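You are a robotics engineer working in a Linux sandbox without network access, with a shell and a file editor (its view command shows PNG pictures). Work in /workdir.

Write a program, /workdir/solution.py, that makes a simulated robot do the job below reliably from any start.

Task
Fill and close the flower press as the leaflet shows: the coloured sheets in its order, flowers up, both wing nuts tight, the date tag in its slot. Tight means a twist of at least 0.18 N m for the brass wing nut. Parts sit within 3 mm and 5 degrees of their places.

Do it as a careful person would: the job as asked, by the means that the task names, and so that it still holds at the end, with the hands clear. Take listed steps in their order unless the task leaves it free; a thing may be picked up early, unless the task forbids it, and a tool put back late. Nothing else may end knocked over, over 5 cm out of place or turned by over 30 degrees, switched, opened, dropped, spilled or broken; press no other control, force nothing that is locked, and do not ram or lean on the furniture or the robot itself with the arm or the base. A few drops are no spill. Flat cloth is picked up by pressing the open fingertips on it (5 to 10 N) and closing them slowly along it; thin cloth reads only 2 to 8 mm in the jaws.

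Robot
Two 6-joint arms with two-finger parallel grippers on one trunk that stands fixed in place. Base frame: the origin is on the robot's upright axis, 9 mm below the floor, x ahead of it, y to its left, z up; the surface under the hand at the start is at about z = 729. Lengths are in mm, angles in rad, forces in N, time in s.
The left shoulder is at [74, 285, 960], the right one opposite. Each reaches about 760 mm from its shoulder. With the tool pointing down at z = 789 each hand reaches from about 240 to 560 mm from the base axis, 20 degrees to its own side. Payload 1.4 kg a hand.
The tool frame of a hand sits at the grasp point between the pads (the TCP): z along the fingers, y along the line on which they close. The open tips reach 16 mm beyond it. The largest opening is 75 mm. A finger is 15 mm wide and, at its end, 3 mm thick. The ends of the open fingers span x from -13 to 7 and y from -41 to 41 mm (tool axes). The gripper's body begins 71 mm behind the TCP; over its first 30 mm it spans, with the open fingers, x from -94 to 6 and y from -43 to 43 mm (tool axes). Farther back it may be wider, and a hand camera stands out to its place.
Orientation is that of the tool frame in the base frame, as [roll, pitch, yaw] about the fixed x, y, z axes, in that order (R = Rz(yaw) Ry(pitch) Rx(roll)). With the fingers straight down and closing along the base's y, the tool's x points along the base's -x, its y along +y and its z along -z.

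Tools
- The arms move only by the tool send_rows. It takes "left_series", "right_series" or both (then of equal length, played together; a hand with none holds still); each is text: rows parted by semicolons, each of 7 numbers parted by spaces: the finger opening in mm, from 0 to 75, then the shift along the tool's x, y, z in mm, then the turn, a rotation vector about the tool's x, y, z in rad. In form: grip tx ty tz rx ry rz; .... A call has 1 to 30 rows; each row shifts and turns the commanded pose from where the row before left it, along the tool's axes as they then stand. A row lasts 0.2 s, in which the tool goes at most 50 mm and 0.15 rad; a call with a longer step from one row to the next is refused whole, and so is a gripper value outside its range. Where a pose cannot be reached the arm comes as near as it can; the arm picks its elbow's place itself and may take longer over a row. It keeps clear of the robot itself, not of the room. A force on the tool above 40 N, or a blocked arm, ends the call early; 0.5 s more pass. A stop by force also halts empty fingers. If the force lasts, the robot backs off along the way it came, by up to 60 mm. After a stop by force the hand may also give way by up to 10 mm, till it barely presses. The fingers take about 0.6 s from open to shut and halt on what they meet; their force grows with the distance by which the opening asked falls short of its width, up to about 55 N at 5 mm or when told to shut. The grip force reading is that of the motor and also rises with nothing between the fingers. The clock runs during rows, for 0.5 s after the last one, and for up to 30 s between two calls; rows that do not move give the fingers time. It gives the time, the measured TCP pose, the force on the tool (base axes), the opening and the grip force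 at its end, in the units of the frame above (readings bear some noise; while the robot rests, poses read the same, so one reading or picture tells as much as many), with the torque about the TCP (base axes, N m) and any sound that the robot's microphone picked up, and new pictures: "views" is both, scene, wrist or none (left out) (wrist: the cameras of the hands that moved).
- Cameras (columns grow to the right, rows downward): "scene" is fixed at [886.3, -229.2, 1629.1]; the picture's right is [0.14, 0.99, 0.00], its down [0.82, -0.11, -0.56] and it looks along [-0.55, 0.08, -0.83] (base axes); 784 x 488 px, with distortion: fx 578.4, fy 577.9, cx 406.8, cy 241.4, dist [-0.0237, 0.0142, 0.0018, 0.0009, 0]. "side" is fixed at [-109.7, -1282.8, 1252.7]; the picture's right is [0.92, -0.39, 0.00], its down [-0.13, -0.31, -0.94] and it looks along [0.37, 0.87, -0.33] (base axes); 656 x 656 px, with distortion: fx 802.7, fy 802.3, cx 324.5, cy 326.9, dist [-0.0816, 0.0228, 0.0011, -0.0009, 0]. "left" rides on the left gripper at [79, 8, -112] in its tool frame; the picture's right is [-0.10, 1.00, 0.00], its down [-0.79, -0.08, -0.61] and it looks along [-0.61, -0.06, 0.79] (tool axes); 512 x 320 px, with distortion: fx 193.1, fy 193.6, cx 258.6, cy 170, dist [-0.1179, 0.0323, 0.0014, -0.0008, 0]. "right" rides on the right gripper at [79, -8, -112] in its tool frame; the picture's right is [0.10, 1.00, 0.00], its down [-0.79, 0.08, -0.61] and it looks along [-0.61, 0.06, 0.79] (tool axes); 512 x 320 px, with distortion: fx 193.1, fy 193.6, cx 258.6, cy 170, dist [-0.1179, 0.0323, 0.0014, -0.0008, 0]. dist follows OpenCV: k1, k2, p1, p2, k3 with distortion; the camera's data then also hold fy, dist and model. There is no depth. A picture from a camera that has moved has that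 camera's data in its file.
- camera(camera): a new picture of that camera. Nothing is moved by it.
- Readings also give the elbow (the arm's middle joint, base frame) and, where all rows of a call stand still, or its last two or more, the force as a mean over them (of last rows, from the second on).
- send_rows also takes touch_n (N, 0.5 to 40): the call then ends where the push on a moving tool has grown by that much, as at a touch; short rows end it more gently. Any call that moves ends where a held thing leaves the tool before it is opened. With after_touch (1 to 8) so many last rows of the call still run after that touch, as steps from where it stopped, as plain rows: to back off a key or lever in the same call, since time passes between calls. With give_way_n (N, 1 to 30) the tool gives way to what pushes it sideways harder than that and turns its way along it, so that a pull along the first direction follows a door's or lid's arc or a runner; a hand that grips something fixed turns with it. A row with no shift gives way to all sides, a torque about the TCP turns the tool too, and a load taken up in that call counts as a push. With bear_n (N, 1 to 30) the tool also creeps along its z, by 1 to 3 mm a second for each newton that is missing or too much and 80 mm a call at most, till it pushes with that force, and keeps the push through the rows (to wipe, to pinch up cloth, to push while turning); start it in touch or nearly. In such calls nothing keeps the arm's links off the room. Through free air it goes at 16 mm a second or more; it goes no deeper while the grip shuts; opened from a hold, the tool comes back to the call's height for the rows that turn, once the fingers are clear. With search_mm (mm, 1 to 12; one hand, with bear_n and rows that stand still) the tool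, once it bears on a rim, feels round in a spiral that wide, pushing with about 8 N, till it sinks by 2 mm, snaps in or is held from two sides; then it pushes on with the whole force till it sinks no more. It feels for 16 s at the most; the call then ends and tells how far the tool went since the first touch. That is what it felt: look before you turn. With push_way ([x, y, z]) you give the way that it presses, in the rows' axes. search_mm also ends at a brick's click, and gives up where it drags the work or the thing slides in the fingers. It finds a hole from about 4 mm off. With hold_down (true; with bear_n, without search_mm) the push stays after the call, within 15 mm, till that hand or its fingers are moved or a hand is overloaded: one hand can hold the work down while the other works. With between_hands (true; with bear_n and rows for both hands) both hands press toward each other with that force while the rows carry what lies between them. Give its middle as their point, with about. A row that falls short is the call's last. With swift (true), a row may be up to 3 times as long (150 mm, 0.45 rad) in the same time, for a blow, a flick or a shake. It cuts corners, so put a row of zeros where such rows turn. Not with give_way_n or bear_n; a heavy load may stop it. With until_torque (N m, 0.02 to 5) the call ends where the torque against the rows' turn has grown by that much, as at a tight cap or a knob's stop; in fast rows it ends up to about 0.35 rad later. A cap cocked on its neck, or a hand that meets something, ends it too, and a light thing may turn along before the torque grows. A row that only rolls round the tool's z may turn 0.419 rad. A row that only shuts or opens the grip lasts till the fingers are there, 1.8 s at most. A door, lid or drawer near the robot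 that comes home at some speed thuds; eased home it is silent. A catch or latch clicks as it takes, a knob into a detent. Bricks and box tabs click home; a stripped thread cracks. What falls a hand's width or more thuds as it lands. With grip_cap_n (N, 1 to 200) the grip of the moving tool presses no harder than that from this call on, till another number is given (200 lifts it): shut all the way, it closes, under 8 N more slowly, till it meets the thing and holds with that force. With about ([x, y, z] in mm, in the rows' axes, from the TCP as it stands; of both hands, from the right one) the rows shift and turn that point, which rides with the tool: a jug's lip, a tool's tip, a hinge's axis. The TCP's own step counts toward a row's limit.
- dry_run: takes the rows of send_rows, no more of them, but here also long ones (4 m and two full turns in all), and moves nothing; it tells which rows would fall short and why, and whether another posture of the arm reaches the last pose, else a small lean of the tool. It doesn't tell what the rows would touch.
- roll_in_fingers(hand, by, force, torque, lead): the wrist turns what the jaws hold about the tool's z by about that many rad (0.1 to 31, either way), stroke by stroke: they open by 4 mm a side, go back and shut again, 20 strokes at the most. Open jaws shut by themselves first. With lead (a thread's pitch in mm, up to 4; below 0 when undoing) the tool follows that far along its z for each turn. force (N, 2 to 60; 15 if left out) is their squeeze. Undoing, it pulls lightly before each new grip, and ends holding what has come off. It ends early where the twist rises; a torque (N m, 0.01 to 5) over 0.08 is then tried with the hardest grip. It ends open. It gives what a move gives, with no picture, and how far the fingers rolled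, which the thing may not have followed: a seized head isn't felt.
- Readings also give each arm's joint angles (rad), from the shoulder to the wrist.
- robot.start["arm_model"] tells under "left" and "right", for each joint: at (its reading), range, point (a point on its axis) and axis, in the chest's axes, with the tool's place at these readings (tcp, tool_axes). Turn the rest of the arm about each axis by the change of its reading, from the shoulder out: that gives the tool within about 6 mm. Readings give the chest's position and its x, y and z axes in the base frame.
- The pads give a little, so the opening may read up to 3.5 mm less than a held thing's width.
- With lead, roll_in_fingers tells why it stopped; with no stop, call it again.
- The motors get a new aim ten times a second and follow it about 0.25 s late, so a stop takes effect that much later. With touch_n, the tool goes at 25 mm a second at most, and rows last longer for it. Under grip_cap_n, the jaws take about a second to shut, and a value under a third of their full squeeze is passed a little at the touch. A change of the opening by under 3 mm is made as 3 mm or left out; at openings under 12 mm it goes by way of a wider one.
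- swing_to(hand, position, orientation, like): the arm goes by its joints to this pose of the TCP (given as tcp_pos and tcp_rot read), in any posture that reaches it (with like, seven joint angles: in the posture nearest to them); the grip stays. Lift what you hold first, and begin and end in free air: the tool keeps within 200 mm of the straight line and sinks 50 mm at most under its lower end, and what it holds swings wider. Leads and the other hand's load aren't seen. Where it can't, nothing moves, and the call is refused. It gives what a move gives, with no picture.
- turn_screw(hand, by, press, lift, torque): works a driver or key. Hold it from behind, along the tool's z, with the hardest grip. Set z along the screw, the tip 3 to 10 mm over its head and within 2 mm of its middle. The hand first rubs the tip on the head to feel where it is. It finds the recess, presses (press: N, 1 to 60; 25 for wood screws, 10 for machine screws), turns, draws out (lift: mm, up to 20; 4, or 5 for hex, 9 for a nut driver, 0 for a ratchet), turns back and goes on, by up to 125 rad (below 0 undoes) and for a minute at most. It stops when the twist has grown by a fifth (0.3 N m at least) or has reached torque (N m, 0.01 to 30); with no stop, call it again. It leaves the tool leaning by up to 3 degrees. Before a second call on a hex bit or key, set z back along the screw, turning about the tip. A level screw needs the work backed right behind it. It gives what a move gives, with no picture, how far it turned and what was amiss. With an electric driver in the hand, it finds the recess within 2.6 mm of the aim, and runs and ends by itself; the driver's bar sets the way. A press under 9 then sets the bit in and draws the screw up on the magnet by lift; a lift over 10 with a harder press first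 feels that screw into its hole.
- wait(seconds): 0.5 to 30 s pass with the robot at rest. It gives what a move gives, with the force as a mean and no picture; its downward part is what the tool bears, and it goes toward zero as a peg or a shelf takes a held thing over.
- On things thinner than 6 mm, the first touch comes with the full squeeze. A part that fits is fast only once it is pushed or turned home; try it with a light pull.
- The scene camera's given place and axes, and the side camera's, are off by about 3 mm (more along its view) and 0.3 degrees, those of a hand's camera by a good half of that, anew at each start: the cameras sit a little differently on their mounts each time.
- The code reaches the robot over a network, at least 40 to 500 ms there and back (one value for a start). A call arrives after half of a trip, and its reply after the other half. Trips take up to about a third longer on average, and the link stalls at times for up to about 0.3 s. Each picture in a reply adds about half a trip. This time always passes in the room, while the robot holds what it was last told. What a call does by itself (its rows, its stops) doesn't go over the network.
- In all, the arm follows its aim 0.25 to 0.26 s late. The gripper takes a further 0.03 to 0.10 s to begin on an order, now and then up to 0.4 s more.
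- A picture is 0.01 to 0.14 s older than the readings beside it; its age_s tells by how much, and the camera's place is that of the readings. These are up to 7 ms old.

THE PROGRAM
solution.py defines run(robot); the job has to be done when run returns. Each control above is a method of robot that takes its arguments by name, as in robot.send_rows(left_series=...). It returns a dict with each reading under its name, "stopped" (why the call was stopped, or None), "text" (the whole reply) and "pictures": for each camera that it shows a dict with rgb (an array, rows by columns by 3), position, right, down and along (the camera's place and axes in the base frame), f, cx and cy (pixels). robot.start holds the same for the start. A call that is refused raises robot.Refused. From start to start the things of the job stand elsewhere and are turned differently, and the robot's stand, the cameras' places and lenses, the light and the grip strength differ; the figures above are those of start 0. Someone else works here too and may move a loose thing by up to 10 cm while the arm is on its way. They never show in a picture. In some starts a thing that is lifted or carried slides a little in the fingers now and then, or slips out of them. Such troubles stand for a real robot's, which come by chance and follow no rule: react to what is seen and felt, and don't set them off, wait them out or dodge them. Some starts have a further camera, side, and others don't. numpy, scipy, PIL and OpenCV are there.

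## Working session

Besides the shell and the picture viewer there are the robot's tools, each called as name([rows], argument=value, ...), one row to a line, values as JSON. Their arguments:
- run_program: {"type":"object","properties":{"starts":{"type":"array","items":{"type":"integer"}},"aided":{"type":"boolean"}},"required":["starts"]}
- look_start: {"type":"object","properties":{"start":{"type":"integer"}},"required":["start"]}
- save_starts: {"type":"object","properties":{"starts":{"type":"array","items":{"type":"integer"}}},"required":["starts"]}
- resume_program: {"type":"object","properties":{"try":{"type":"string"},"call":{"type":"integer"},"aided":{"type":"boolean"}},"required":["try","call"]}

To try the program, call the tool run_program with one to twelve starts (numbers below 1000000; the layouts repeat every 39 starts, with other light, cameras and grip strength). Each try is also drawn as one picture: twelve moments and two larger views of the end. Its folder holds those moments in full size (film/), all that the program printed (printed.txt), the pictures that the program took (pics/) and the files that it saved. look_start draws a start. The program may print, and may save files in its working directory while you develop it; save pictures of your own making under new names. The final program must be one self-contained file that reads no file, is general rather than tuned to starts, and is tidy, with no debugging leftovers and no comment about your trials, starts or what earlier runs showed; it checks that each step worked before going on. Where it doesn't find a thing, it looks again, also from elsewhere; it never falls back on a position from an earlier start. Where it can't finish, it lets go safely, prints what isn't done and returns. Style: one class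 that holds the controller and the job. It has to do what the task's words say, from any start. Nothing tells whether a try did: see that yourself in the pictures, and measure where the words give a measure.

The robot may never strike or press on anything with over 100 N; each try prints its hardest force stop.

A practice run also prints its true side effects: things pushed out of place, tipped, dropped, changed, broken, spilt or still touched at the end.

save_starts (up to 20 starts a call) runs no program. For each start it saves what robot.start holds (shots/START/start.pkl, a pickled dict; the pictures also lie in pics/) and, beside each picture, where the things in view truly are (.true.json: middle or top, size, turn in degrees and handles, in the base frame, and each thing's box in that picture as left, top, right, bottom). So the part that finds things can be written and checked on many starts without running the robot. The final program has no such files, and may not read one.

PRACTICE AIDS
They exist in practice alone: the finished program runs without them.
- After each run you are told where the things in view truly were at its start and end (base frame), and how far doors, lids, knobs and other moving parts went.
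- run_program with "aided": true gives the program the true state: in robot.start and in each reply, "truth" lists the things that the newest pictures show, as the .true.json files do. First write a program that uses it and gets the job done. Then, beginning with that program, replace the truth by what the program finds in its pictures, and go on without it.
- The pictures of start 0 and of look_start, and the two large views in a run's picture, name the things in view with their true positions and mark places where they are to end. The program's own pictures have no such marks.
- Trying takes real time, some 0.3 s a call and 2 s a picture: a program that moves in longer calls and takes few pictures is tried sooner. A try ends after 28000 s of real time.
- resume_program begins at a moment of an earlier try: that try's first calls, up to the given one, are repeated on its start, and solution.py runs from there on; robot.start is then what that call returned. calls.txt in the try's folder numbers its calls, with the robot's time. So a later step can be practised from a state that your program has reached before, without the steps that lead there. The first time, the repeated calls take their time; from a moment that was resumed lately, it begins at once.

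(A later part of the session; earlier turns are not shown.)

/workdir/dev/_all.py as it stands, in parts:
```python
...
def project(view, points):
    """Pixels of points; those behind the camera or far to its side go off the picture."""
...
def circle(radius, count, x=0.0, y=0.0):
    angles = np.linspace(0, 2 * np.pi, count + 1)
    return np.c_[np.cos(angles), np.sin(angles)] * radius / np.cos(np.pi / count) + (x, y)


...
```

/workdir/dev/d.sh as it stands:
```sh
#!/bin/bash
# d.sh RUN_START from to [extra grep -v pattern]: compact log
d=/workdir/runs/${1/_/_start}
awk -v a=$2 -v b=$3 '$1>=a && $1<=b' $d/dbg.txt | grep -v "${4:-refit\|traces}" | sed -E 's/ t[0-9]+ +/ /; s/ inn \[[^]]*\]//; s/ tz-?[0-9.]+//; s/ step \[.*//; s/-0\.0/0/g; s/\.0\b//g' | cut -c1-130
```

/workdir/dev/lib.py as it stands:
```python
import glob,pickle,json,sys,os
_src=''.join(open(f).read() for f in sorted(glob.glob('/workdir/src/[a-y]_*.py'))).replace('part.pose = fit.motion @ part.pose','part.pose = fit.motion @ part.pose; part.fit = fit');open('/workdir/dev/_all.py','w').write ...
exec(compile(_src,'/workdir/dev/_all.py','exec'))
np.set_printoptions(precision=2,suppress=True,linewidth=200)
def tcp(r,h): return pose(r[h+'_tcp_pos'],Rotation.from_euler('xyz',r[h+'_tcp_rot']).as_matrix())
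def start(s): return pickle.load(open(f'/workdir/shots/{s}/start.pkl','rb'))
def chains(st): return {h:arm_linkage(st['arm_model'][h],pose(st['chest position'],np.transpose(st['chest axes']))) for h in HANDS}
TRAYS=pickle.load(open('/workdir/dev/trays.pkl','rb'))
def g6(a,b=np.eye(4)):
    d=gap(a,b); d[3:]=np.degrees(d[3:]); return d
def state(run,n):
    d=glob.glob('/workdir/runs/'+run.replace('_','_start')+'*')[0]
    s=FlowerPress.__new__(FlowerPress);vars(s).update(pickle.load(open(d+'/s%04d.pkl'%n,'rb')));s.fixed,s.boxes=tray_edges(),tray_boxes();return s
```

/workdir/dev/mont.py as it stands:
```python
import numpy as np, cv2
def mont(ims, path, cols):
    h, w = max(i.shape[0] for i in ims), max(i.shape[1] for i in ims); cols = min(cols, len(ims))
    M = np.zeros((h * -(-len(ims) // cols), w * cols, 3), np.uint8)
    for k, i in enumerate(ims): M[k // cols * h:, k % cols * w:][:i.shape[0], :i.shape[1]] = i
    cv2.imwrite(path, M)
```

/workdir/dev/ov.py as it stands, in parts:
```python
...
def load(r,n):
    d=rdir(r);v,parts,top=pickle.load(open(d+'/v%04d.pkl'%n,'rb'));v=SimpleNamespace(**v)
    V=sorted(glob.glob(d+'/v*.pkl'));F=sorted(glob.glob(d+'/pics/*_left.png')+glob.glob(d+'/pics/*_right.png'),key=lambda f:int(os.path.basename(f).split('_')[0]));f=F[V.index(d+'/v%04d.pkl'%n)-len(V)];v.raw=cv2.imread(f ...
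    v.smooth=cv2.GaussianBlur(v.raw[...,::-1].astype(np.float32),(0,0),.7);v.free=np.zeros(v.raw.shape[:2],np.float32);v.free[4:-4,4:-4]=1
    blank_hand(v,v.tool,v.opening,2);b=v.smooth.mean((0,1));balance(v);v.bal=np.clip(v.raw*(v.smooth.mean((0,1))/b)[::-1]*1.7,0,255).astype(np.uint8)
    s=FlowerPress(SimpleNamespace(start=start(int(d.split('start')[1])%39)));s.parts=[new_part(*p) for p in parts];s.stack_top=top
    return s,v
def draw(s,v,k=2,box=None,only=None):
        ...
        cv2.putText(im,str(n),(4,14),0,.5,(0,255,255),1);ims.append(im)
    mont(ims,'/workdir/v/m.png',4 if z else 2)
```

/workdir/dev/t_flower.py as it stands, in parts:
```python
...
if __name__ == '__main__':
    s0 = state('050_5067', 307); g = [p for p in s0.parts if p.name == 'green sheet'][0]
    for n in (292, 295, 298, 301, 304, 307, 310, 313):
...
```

```bash
cd /workdir; dev/d.sh 053_5067 22 125 | cut -c1-120; ls runs/053_start5067/v0[01]*.pkl | tr '\n' ' ' | sed 's#runs/053_start5067/##g; s/.pkl//g'
```

```text
22 look r [-79.4 -244.1 81.8 -90.5 -0.6 -31.9] n204 1.00 o1.8 F [-0.3 0.2 2]
24 look r [-78.9 -244.3 69.6 -89.9 -0.1 -32.6] n196 0.99 o1.8 F [0.8 1.2 2.1]
24 shift [0 0 -11.3]
25 pre-open [-78.3 -242.6 60 -89.9 -0.7 -32.7] F [-0.3 0.4 2.8] T [ 0.05  0.05 02]
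26 grip 11.8 11.8 0.1
26 shift [0 0 20]
27 ===== green sheet
27 find green sheet
31 look r [-61.9 -252 96.4 -90 0.2 -0.7] n230 0.90 o74.8 F [0.2 0.8 1.4]
35 look r [-63.3 -233.9 94.3 89.8 -0.1 -0.4] n246 0.90 o74.8 F [0.4 0.4 0.7]
35 recognise True green sheet [-76 -242.1 10 0 0 0.7] tilt 0 
35 approach right green sheet [-76 -241.3 21 -89.3 0 0] 66 
39 look r [-75.9 -241.3 49.5 -89.4 0 -0.4] n288 1.00 o65.8 F [-0.7 0.3 2.6]
41 look r [-75.8 -241.1 31.3 -89.5 -0.3 0.4] n255 0.98 o65.8 F [-2.1 1.9 1.9]
41 shift [0 0 -10.3]
43 grip 0 51.8 6.1
44 look r [-76.3 -241.4 20.3 -89.3 -0.4 0.2] n144 0.99 o51.8 F [1.2 0.8 0.3]
44 shift [0 0 20]
46 look r [-75.5 -241.7 37.4 -89.3 -0.3 0.2] n155 1.00 o51.8 F [0.5 -0.5 -2.8]
46 insert [0 0.8 85.3 -90 0 0]
50 look r [1.5 0 100.1 -90.2 -0.1 -0.3] n187 1.00 o51.8 F [-1.2 -0.3 1.8]
52 look r [1 0.3 89.2 -90 0 -0.1] n185 0.99 o51.8 F [0.1 1.4 2.3]
54 look r [0.6 1.3 88 -89.9 0 -0.1] n186 0.98 o51.8 F [0.1 0.6 1.3]
54 sink green sheet 8.5 [0.4 0.5 3.7 0.7 0.5 3.6]
54 shift [0 0 -12.2]
55 pre-open [-1.2 2.3 73.4 -89.8 -0.5 0.5] F [-1.9 -2.1 -0.3] T [ 0.01 01 03]
56 grip 58 57.7 0
56 !! shift the right arm didn't finish a move (stopped in row 12 (right hand): the held thing left the tool; the comman
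56 !! sink the right arm didn't finish a move (stopped in row 12 (right hand): the held thing left the tool; the command
56 !! insert the right arm didn't finish a move (stopped in row 12 (right hand): the held thing left the tool; the comma
56 !! advance the right arm didn't finish a move (stopped in row 12 (right hand): the held thing left the tool; the comm
56 ===== green sheet
56 find green sheet
61 look r [2.5 -8.8 130.8 -60.4 0.2 0] n289 0.82 o74.6 F [-6.4 -0.6 -0.4]
64 look r [-2.4 11.7 131.7 89.9 0.3 0.4] n288 0.91 o74.6 F [0.2 0.6 1.9]
67 look r [70.5 5.4 93.9 -89.9 0 -0.1] n231 0.87 o74.6 F [0.7 1.5 1.8]
71 look r [37.5 16.8 91.1 -0.1 24.3 -0.2] n273 0.77 o74.6 F [-0.1 -0.5 1.1]
71 recognise True green sheet [67 0.4 18.6 -0.1 18.7 -0.1] tilt 19 
75 look r [69.9 -13.9 89 90 24.4 0.3] n259 0.78 o74.6 F [-6.3 -0.9 0.2]
75 recognise True green sheet [66.4 0.8 10 0 0 0] tilt 0 
75 approach right green sheet [66.4 0.7 23 -90 0 0] 60 
79 look r [66.9 0.9 51.7 -89.7 -0.4 -0.2] n276 0.97 o59.8 F [-6.9 -0.8 1.8]
81 look r [66.1 1.3 34.4 -90.2 0 0.1] n271 0.97 o59.8 F [-2.5 -0.1 1]
81 shift [0 0 -11.4]
83 grip 0 51.7 5.6
84 look r [68.7 1.3 22.7 -90 -0.1 -0.4] n156 0.95 o51.7 F [-0.8 -0.8 0.9]
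84 shift [0 0 20]
86 look r [65.5 0.3 35 -90 0.1 0.4] n158 0.97 o51.7 F [0.3 0.4 -2.2]
86 insert [0 -0.1 87.3 -90 0 0]
90 look r [1.1 -0.8 101.6 -90.2 0.1 -0.2] n187 1.00 o51.7 F [-0.5 0 1.4]
92 look r [-0.6 0.3 90.2 -90.1 0.1 -0.1] n201 0.99 o51.7 F [-0.7 0.4 2]
94 look r [0.2 -0.6 90.2 -90.3 0.2 0.2] n200 0.99 o51.7 F [-4.2 -1.7 1.2]
94 sink green sheet 8.5 [0.1 -0.4 4.5 -0.2 -0.4 3.1]
94 shift [0 0 -13]
95 pre-open [-0.5 0.3 76 -90.3 -0.4 0.6] F [2.6 -0.1 0.7] T [ 0.    0.02 03]
96 grip 58 57.6 0
96 !! shift the right arm didn't finish a move (stopped in row 11 (right hand): the held thing left the tool; the comman
96 !! sink the right arm didn't finish a move (stopped in row 11 (right hand): the held thing left the tool; the command
96 !! insert the right arm didn't finish a move (stopped in row 11 (right hand): the held thing left the tool; the comma
96 !! advance the right arm didn't finish a move (stopped in row 11 (right hand): the held thing left the tool; the comm
96 ===== green sheet
96 find green sheet
101 look r [-1.6 -10.8 131.7 -90.2 0.1 -0.3] n308 0.94 o74.6 F [-1.7 0.1 1.2]
104 look r [3.7 9.6 130 59.8 -0.3 0] n266 0.81 o74.6 F [2.2 1.2 1.2]
104 recognise True green sheet [-4.5 0.9 71.6 0.4 72.4 -2.5] tilt 72 
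107 look r [-32.3 0.9 124.7 0 24.6 -0.5] n413 0.70 o74.6 F [-2.4 -0.6 0.8]
107 recognise True green sheet [-0.2 -0.2 70 -2 62.4 -3.7] tilt 62 
107 approach right green sheet [-8.2 2 97.2 -90.3 0 0] 15.8 
110 look r [-5.6 1.7 127.2 -90.2 0.3 -0.7] n459 0.98 o15.8 F [0.1 0.8 1.7]
112 look r [-8.9 1.2 105.5 -90.4 0.2 0.3] n461 0.94 o15.8 F [-4.3 -0.1 0.7]
112 shift [0 0 -8.3]
114 grip 0 1.7 8.8
118 look r [-79.9 -244.1 81.5 -90.1 -4 -32] n205 0.99 o1.8 F [0.4 -0.4 1.3]
120 look r [-79.3 -245 70.3 -90.3 -4 -32.8] n196 0.99 o1.8 F [0.1 1 2.6]
120 shift [0 0 -12]
121 pre-open [-77.8 -242.8 60 -90.2 -4.7 -33.3] F [0 0.2 3.4] T [04  0.05 04]
122 grip 11.8 11.8 0
122 shift [0 0 20]
123 ===== green sheet
123 find green sheet
v0005 v0008 v0011 v0014 v0016 v0022 v0024 v0031 v0035 v0039 v0041 v0044 v0046 v0050 v0052 v0054 v0061 v0064 v0067 v0071 v0075 v0079 v0081 v0084 v0086 v0090 v0092 v0094 v0101 v0104 v0107 v0110 v0112 v0118 v0120 v0127 v0131 v0135 v0137 v0140 v0142 v0146 v0148 v0150 v0154 v0158 v0162 v0169 v0171 v0174 v0180 v0184 v0191 v0193 v0197 v0199 
```

```bash
cd /workdir/dev; cat > /tmp/o.py <<'E'
from ov import *
ims=[]
for r,n in (('050_5067',268),('050_5067',285),('050_5067',292),('053_5067',50),('053_5067',61),('053_5067',71)):
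    s,v=load(r,n); im=draw(s,v,1,only=[])
    im=cv2.resize(im,None,fx=1.3,fy=1.3,interpolation=cv2.INTER_CUBIC)
    for y in (78,-78):
        p=project(v,np.array([[0,y,74.3]]))[0]; cv2.circle(im,tuple(((p+.5)*1.3).astype(int).tolist()),2,(0,0,255),-1)
    cv2.putText(im,r+' '+str(n),(4,14),0,.5,(0,255,255),1); ims.append(im)
mont(ims,'/workdir/v/m.png',2)
E
PYTHONPATH=.:$PYTHONPATH python3 /tmp/o.py
```

```text
(no output)
```

View /workdir/v/m.png

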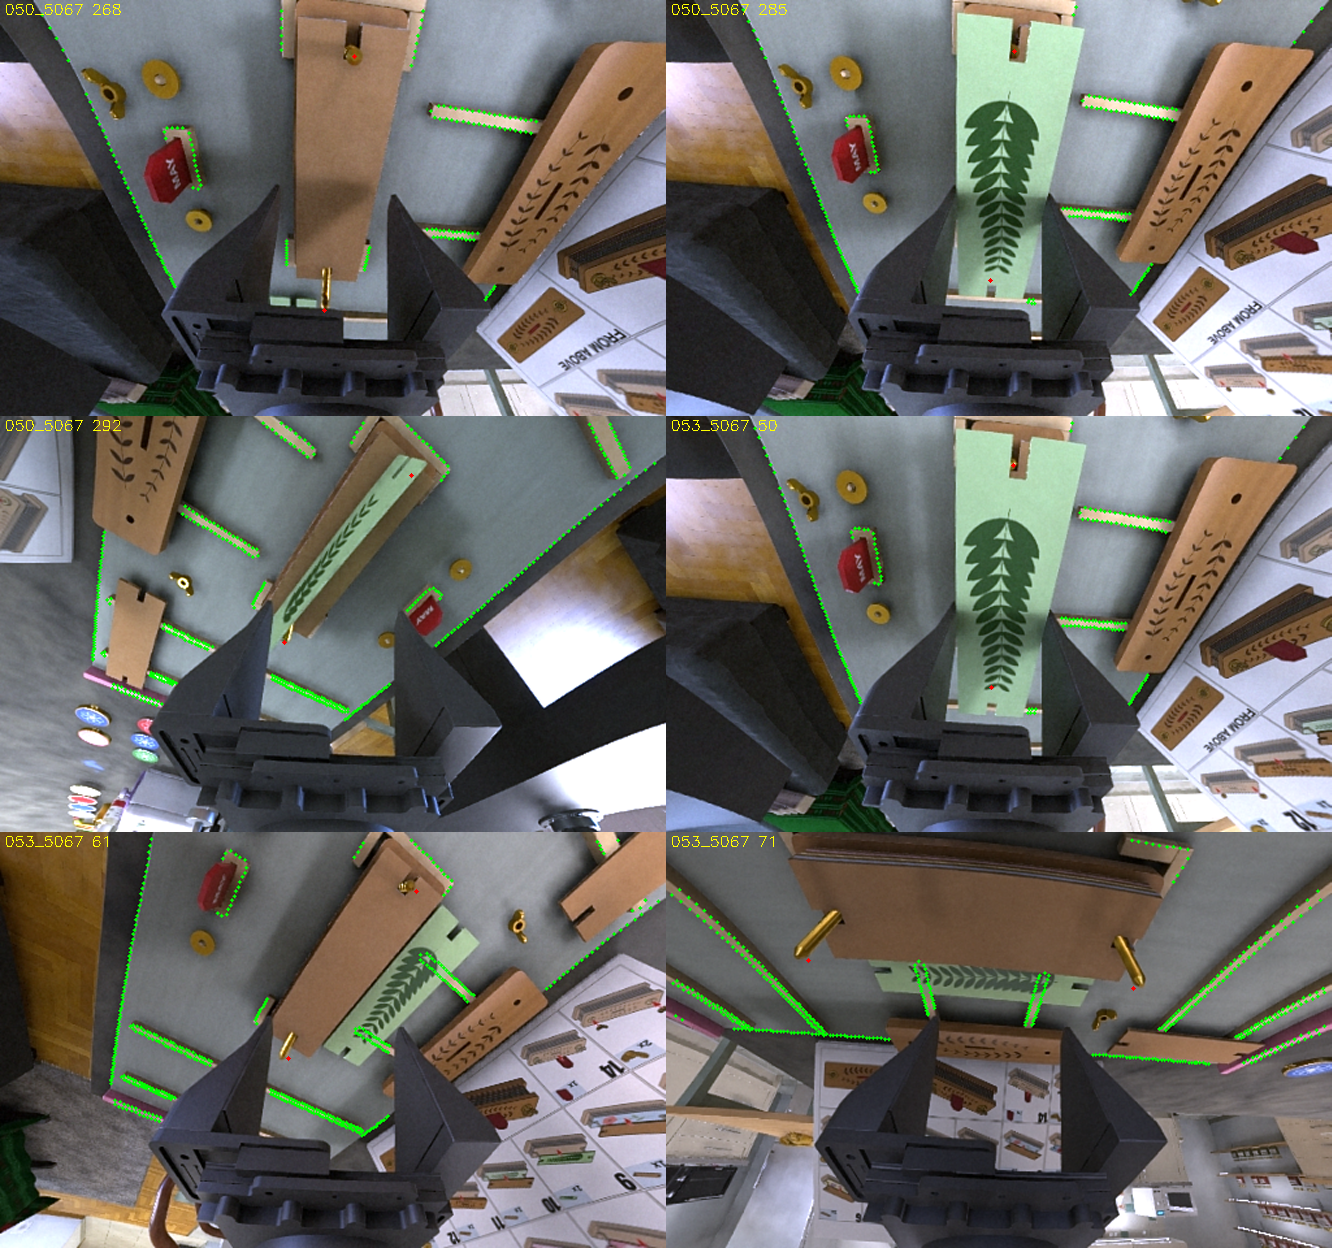

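```bash
cd /workdir/dev; ./d.sh 053_5067 0 22 | cut -c1-120; cat > /tmp/o.py <<'E'
from ov import *
ims=[]
for r,n in (('050_5067',283),('050_5067',285),('053_5067',5),('053_5067',8),('053_5067',14),('053_5067',16),('053_5067',50),('053_5067',54)):
    s,v=load(r,n); 
    c=min((project(v,np.array([[0,y,50.]]))[0] for y in (78,-78)),key=lambda p:p[1])
    R=50;k=3
    im=draw(s,v,k,only=[])
    for y in (78,-78):
        p=project(v,np.array([[0,y,74.3]]))[0]; cv2.circle(im,tuple(((p+.5)*k).astype(int).tolist()),2,(0,0,255),-1)
    im=np.pad(im,((R*k,R*k),(R*k,R*k),(0,0)))[int(c[1])*k:(int(c[1])+2*R)*k,int(c[0])*k:(int(c[0])+2*R)*k].copy()
    cv2.putText(im,r+' '+str(n),(4,14),0,.5,(0,255,255),1); ims.append(im)
mont(ims,'/workdir/v/m.png',4)
E
PYTHONPATH=.:$PYTHONPATH python3 /tmp/o.py
```

```text
0 ===== green sheet
0 find green sheet
5 look r [-5.1 7.1 132.9 119.7 -0.2 0.1] n347 0.93 o74.6 F [-1 0.9 1.4]
8 look r [7.4 -8.1 129.5 -59.8 0 -0.2] n313 0.87 o74.6 F [-0.2 0.1 1.1]
8 recognise True green sheet [7 -6.5 63.2 2 84.7 -2.3] tilt 85 
11 look r [-26.2 -16.2 126.2 29.9 23.9 -0.5] n489 0.91 o74.6 F [-0.5 1 1.7]
11 recognise True green sheet [7.5 3.8 63 1.9 84.7 -2.4] tilt 85 
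11 approach right green sheet [5.8 4.8 92 -92.8 0 -5.3] 15.8 
14 look r [7.8 4.8 120.9 -92.7 0 -6.1] n482 0.97 o15.8 F [-1 1.1 1.3]
16 look r [5.6 4.1 100.7 -92.7 0.4 -5.1] n513 0.96 o15.8 F [-4.4 -0.6 -0.4]
16 shift [0 0 -8.7]
18 grip 0 1 52.3
22 look r [-79.4 -244.1 81.8 -90.5 -0.6 -31.9] n204 1.00 o1.8 F [-0.3 0.2 2]
```

View /workdir/v/m.png

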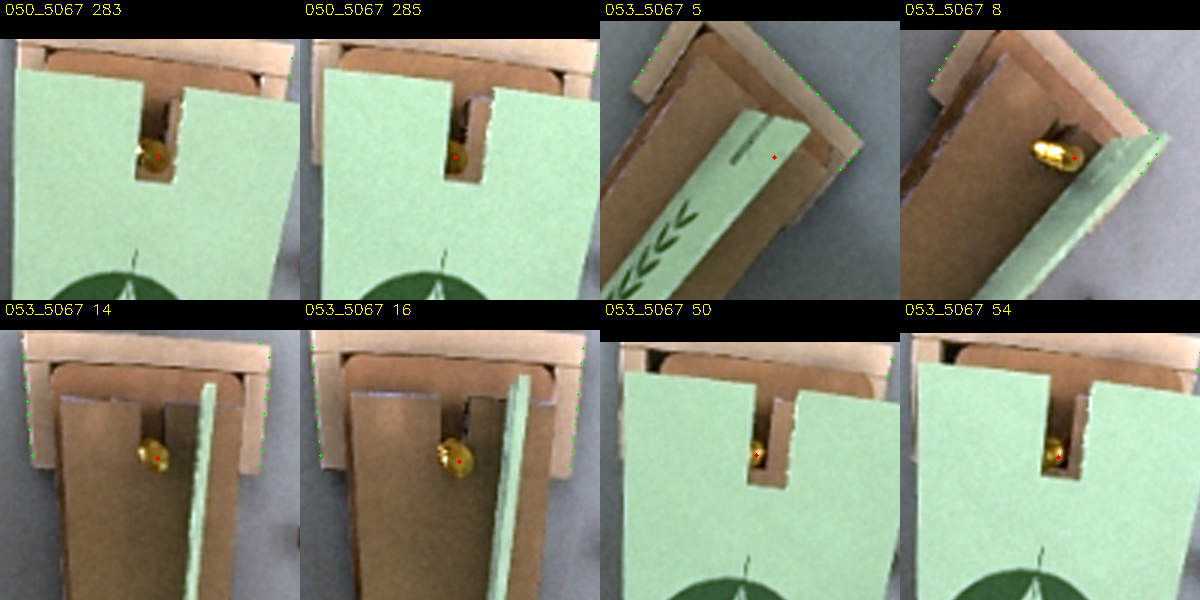

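```bash
cd /workdir; cat src/f_plan.py
```

```text
    # ------------------------------------------------------------ planning

    @staticmethod
    def holds(part, rough):
        """Where a part can be held: cost, point, closing line, width, depths of the fingertips under
        the point, and the depth at which they are flush with the part's underside."""
        x_axis, y_axis, z_axis = part.pose[:3, :3].T
        half = part.high[2] / 2
        if part.kind in PLATES:
            holds = [(abs(y) / 30, (0, y, half), x_axis, 2 * part.high[0], (half + 5, half + 3, half), half)
                     for y in (0, 30, -30, 69, -69)]
            upper = np.copysign(part.high[0] - 7, x_axis[2])
            holds += [(2, (upper, 0, half), z_axis, 2 * half, (6, 2), None)] * rough
        elif part.kind == "washer":
            holds = [(0, (0, 0, half), x_axis * np.cos(a) + y_axis * np.sin(a), 22, (4.5, half), half)
                     for a in rad(np.arange(0, 180, 30))] + [(6, (0, 0, half), z_axis, 3, (2,), None)] * rough
        elif part.kind == "tag":
            holds = [(0, (0, 0, 40), x_axis, 4, (10,), None), (3, (0, 0, 34), y_axis, 34, (8, 2), 2)]
        else:
            flush = carry(part.pose, WING_TIPS)[2] - corners_of(part)[:, 2].min()
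            holds = [(0, WING_TIPS, y_axis, 30.3, (7.5, 5, 3.5) if flush > 7 else (flush,), flush)]
            holds += [(1, (0, 0, 4.5), x_axis, 11.5, (3.5, 2, 0.5), None),
                      (2, (0, 0, 4.5), z_axis, 9, (4.5, 3, 1.5), None),
                      (5, (0, 12, 11), x_axis, 2, (2.5, 1), None),
                      (5, (0, -12, 11), x_axis, 2, (2.5, 1), None)] * rough
        return [(cost, carry(part.pose, point), *rest) for cost, point, *rest in holds]

    @staticmethod
    def attitudes(axis, width, rough):
        """Attitudes of the hand whose closing line is along an axis or a little off it: (cost, yaw,
        pitch, lean), and the yaw and the lean that match the axis."""
        slack = rough * (15 if width < 20 else 5)
        yaw, slope = np.arctan2(-axis[0], axis[1]), -np.arcsin(np.clip(axis[2], -1, 1))
        leans = [(4 * abs(k), slope + k * rad(0.75 * slack or 4.5)) for k in range(-2, 3) if abs(slope) < 0.7]
        leans += [(0.5, 0.0)] if width < 40 and 0.1 < abs(slope) < max(0.4, rad(2.2 * slack)) else []
        pitches = (0, 12, -12, 24, -24, 34, -33, 44)
        for pitch, (cost, lean), k in product(pitches, leans, range(-2, 3) if slack else (0,)):
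            cost += (pitch / 20) ** 2 + 4 * lean ** 2 + 1.5 * k ** 2
            yield (cost, yaw + k * rad(slack), rad(pitch), lean), yaw, slope

    def grasps(self, part, most, rough):
        """Ways to take a part up to a cost, the handiest first, and shuffled the more the oftener it
        went wrong. Rough ones serve to lay it elsewhere: the fingers may turn it as they shut."""
        found = []
        for (cost, point, axis, width, unders, flush), side in product(self.holds(part, rough), (1, -1)):
            for (extra, *turn), yaw, slope in self.attitudes(side * axis, width, rough):
                settled = (yaw, turn[1], slope) if width < 20 else turn  # The fingers straighten what is thin.
                if rough:
                    tilt = self.resting(part, inv(hand_down(point, *settled)) @ part.pose)[1]
                    extra += 8 * tilt if tilt < RIGHTS_ITSELF and (unders[0] != flush or turn[1] < 0) else TWO_STEPS
                lower_edge = flush + abs(turn[2] - slope) * width / 2 if width > 40 else -np.inf
                for k, play, aside in product(range(len(unders)), (14, 8), (0, 2.5, -2.5) if rough else (0,)):
                    found.append((cost + extra + 1.5 * k + 6 * (unders[k] < lower_edge) + (14 - play) / 2 + abs(aside),
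                                  point, tuple(turn), settled, unders[k], aside, width, play, unders[k] == flush))
        found = [(cost + self.random.uniform(0, part.mishaps), *rest) for cost, *rest in found if cost <= most]
        for cost, point, turn, settled, under, aside, width, play, flush in sorted(found, key=lambda grasp: grasp[0]):
            tool, held = (grip_pose(point, *angles, under) @ pose((aside, 0, 0)) for angles in (turn, settled))
            yield SimpleNamespace(
                part=part, grasp=inv(part.pose) @ tool, hold=inv(held) @ part.pose, turn=turn, rough=rough,
                cost=cost, width=width, opening=min(width + play, 75), flush=flush, press=2 * (flush and under < 4.5))

    def can_work(self, arm, tool, opening):
        return (self.margin(arm, tool, opening) > 0.06 and self.margin(arm, raised(tool, 22), opening) > 0.04
                and self.way_out(arm, tool, opening) is not None)

    def picks(self, part, most=np.inf, rough=False):
        """The grasps up to a cost that a hand has room and reach for, as the part lies."""
        arms = sorted(self.arms, key=lambda arm: norm(self.shoulder(arm) - part.pose[:3, 3]))
        done = set()
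        for plan in self.grasps(part, most, rough):
            tool = part.pose @ plan.grasp
            for arm in arms:
                if (arm.name, plan.turn) in done:
                    continue
                if self.margin(arm, tool, plan.opening) > 0.06:
                    lowest = raised(tool, 2 * plan.flush)
                    if not all(self.clear(lowest, gape, part) for gape in (plan.opening, plan.width)):
                        break
                    if self.can_work(arm, tool, plan.opening):
                        yield SimpleNamespace(arm=arm, **vars(plan))
                if rough:
                    done.add((arm.name, plan.turn))

    def plan_fitting(self, part, seat, mouth, most=np.inf):
        """A pick with which the same hand can bring the part down over its seat from the height
        of the mouth, or None."""
        if part.kind == "nut" and tilt_of(part.pose) > 0.1:
            return None
        if part.kind in ("washer", "nut"):
            turns = [flat(0, 0, 0, yaw) for yaw in rad(np.arange(0, 360, 30))]
        else:
            either_way = part.kind == "spacer" or tilt_of(part.pose) > 1
            turns = [flat(0, 0, 0, yaw) for yaw in ((0, np.pi) if either_way else (0,))]
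        if part.kind in ("sheet", "spacer") and most == np.inf:
            turns += [pose(turn=(0, lean, 0)) for lean in (-0.08, 0.08)]
        found = []
        for plan in self.picks(part, most):
            if any(other.cost <= plan.cost for other in found):
                break
            tools = [at_height(seat, mouth) @ turn @ inv(plan.hold) for turn in turns]
            ease = lambda tool: (min(self.margin(plan.arm, tool, plan.opening), 0.3) - 5 * tilt_of(tool @ plan.hold)
                                 - 0.05 * norm(gap(tool, part.pose @ plan.grasp)[3:]))
            for tool in sorted(tools, key=ease, reverse=True):
                if self.can_work(plan.arm, tool, plan.opening) and self.clear(raised(tool, -11), plan.opening, part):
                    plan.over = tool @ plan.hold
                    plan.cost += 25 * max(0.14 - self.margin(plan.arm, tool, plan.opening), 0)
                    found.append(plan)
                    break
        return min(found, key=lambda plan: plan.cost, default=None)

    def free_spots(self, arm, part):
        """Bare places on the tray, or on the rails for a plate; those in easy reach first."""
        if part.kind in PLATES:
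            spots, around = product(range(-123, 148, 30), (RACK_Y, -RACK_Y), (RAIL_TOP,)), ((-40, -95, 3), (40, 95, 3))
        else:
            spots = product(range(-130, 131, 50), np.outer((RACK_Y, 150, 115), (1, -1)).flat, (0,))
            around = (-28, -28, 7), (28, 28, 12)
        is_bare = lambda spot: self.room(spot + box_points(*around, 4), part).min() > 2
        effort = lambda spot: abs(norm((spot - self.shoulder(arm))[:2]) - 340) - 0.2 * arm.side * spot[1]
        return sorted(filter(is_bare, np.array(list(spots), float)), key=effort)[:3]

    @staticmethod
    def resting(part, hold):
        """The hand's pitch at which a part so held is the most upright and level (the tag: the
        flattest), and by how much it is off then."""
        pitches = rad(np.arange(-34, 47, 2))
        ups = -np.c_[np.sin(pitches), 0 * pitches, np.cos(pitches)] @ hold[:3, :3]
        tilts = np.arccos(np.clip(abs(ups[:, 0]) if part.kind == "tag" else ups[:, 2], -1, 1))
        best = np.argmin(tilts + 0.5 * abs(ups[:, 1]) + 0.1 * abs(pitches))
        return pitches[best], tilts[best]

    def plan_relay(self, part, seat, mouth, most=np.inf):
        """A pick and a pose in easy reach, if possible one from which the part can then be fitted or
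        stood up; or None."""
        next_best = None
        for plan in islice(self.picks(part, most, rough=True), 8):
            pitch, tilt = self.resting(part, plan.hold)
            turns = [hand_down((0, 0, 0), rad(yaw), pitch) @ plan.hold for yaw in (0, 30, -30, 60, -60, 90, -90)]
            if part.kind in PLATES:
                # Held by its faces, a plate is set down aslant, so that it sinks onto its back.
                aslant = pose(turn=(0, -np.copysign(np.pi - 1 if part.overturned else 1, part.pose[2, 0]), 0))
                turn = aslant if plan.width < 20 else turns[0]
                turns = [nudge(turn, (0, 0, 0, 0, 0, yaw - yaw_of(turn))) for yaw in (0, np.pi)]
            for spot, turn in product(self.free_spots(plan.arm, part), turns):
                frame = pose(spot, turn[:3, :3]) @ pose(-(part.low + part.high) / 2)
                plan.over = raised(frame, spot[2] + 1.5 - corners_of(part, frame)[:, 2].min())
                tool = plan.over @ inv(plan.hold)
                if self.can_work(plan.arm, tool, plan.opening) and self.clear(tool, plan.opening, part):
                    if self.leads_on(part, raised(plan.over, -1.5), tilt, seat, mouth):
                        return plan
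                    next_best = next_best or SimpleNamespace(**vars(plan))
        return next_best

    def leads_on(self, part, frame, tilt, seat, mouth):
        """Whether the tag laid at this pose can then be fitted, or a nut that topples there be stood up."""
        if part.kind == "tag" and tilt < 0.2:
            with supposing(part, frame):
                return self.plan_fitting(part, seat, mouth) is not None
        if part.kind == "nut" and tilt > RIGHTS_ITSELF:
            frame = nudge(frame, np.r_[0, 0, 0, unit(np.cross((0, 0, 1), frame[:3, 2])) * (TOPPLED - tilt)])
            frame = raised(frame, -corners_of(part, frame)[:, 2].min())
            for yaw in (-0.12, 0.12):
                with supposing(part, nudge(frame, (0, 0, 0, 0, 0, yaw))):
                    if not self.plan_relay(part, seat, mouth, TWO_STEPS * 0.6):
                        return False
        return True

    def drag_length(self, part, way, seat, mouth):
        """How far a plate is to slide along its rails to be easy to take, or else can slide."""
        ahead = box_points((0, part.low[1], 1), (10 + part.high[2] / 2, part.high[1], 1), 4) * (way, 1, 1)
        length = 0
        while length < 220:
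            frame = nudge(part.pose, (way * (length + 4), 0))
            level = flat(*frame[:3, 3], wrap(yaw_of(frame), np.pi))
            blocked = self.room(carry(level, ahead + (way * part.high[0], 0, 0)), part).min() < 0.5
            if blocked or not self.borne(part, frame, 8 * way):
                break
            length += 4
            with supposing(part, nudge(frame, (-12 * way, 0))):
                if length % 20 == 0 and self.plan_fitting(part, seat, mouth, 2):
                    break
        return length

    def borne(self, part, frame, x):
        """Whether a plate at this pose has a support on both sides, so far ahead of its middle."""
        line = carry(nudge(frame, (x, 0)), box_points((0, part.low[1], 0), (0, part.high[1], 0), 4))
        return all(half.min() < 1 for half in np.array_split(self.room(line, part), 2))

    def plan_slide(self, part, way, length):
        """How the shut fingers can slide a part along a level way, or None. They hook behind a plate's
        edge or else rest on the part's face, which takes it along only a short way."""
        face = middle_of(part) + (0, 0, min(SIZES[part.kind]) / 2)
        sideways = [(tilt, side * roll) for roll, tilt, side in product((90, 82), (15, 30, 40, 46, 52), (1, -1))]
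        slants = [(True, *slant) for slant in sideways if part.kind in PLATES and abs(way[0]) > 0.99]
        slants += [(False, *slant) for slant in [(30, 0), (-24, 0), (-34, 0), (0, 90)] + sideways]
        for (hooked, tilt, roll), arm in product(slants, self.arms):
            if hooked:
                behind = part.high[0] / max(abs(part.pose[0, 0]), 0.3) + 3 + 4 * np.tan(rad(tilt + 11))
                point, yaw, slide, slack = face - way * behind - (0, 0, 4), 0, length, 2
            else:
                yaw = np.arctan2(*(face - self.shoulder(arm))[1::-1])
                point, slide, slack = face + way * 15 * (part.kind in PLATES), min(length, 24), 6
            tool = hand_down(point, yaw, rad(tilt)) @ pose(turn=(0, 0, rad(roll)))
            points = carry(tool, hand_points(0)[0])
            tool = nudge(tool, point - points[points[:, 2] < points[:, 2].min() + 0.1].mean(0))
            step = way * (slide + slack)
            if all(self.can_work(arm, end, 0) and self.clear(raised(end, 2 * (not hooked)), 0, part)
                   for end in (tool, nudge(tool, step))):
                return SimpleNamespace(arm=arm, part=part, grasp=inv(part.pose) @ tool, opening=0,
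                                       press=3 * (not hooked), step=step, over=nudge(part.pose, way * slide))
        return None

    def plan_drag(self, part, seat, mouth):
        """A slide that brings a plate into easy reach, or None."""
        way = 1 if carry(self.tray, part.pose[:3, 3])[0] < BEAM[1, 0] + 120 else -1
        most = self.drag_length(part, way, seat, mouth)
        slides = (self.plan_slide(part, np.array([way, 0, 0]), length) for length in (most, most / 2) if length >= 8)
        return next(filter(None, slides), None)

    def plan_freeing(self, part):
        """A slide toward the nearest place where a hand has room and reach for a part, or None."""
        for length, angle in product((12, 24, 48, 96), rad([180, 0, 90, 270, 135, 225, 45, 315])):
            way = np.array([np.cos(angle), np.sin(angle), 0])
            frames = [nudge(part.pose, way * k) for k in range(6, length + 1, 6)]
            if all(self.room(carry(raised(frame, 1.5), part.skin), part).min() > 0 for frame in frames):
                with supposing(part, frames[-1]):
                    free = next(self.picks(part), None)
                plan = free and self.plan_slide(part, way, length)
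                if plan:
                    return plan
        return None

    def plan_stroke(self, nut):
        """An arm, its grasp on the nut's wing tips, and the nut's yaw before and after a stroke. Pitched
        by 12 degrees, the wrist stays over the stud; where that is too far out, the hand leans and
        makes shorter strokes."""
        found = []
        for arm, pitch, lean, twin in product(self.arms, (12, 24, 34, 44), (0, 6, -6, 12, -12, 18, -18), (-1, 0, 1)):
            grasp = grip_pose(WING_TIPS, 0, rad(pitch), rad(lean), 7.5 - abs(lean) / 6)
            yaws = wrap(yaw_of(nut.pose), np.pi) + twin * np.pi - rad(np.arange(0, 181, 10))
            reaches = lambda tool: min(self.margin(arm, raised(tool, z), WINGS_OPEN) for z in (0, 20)) > 0.04
            tools = list(takewhile(reaches, (flat(*nut.pose[:3, 3], yaw) @ grasp for yaw in yaws)))
            if len(tools) > 2:
                merit = np.log(len(tools) - 1) - (pitch - 12) / 60 - (lean / 16) ** 2 - abs(lean) / 40 - arm.parked / 2
                found.append((merit, tools, arm, grasp, yaws[0], yaws[len(tools) - 1]))
        for _, tools, arm, *stroke in sorted(found, key=lambda plan: -plan[0]):
            if all(self.clear(tool, WINGS_OPEN, nut) and self.way_out(arm, tool, WINGS_OPEN) for tool in tools):
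                return arm, *stroke
        raise RuntimeError("no hand can turn the nut")
```

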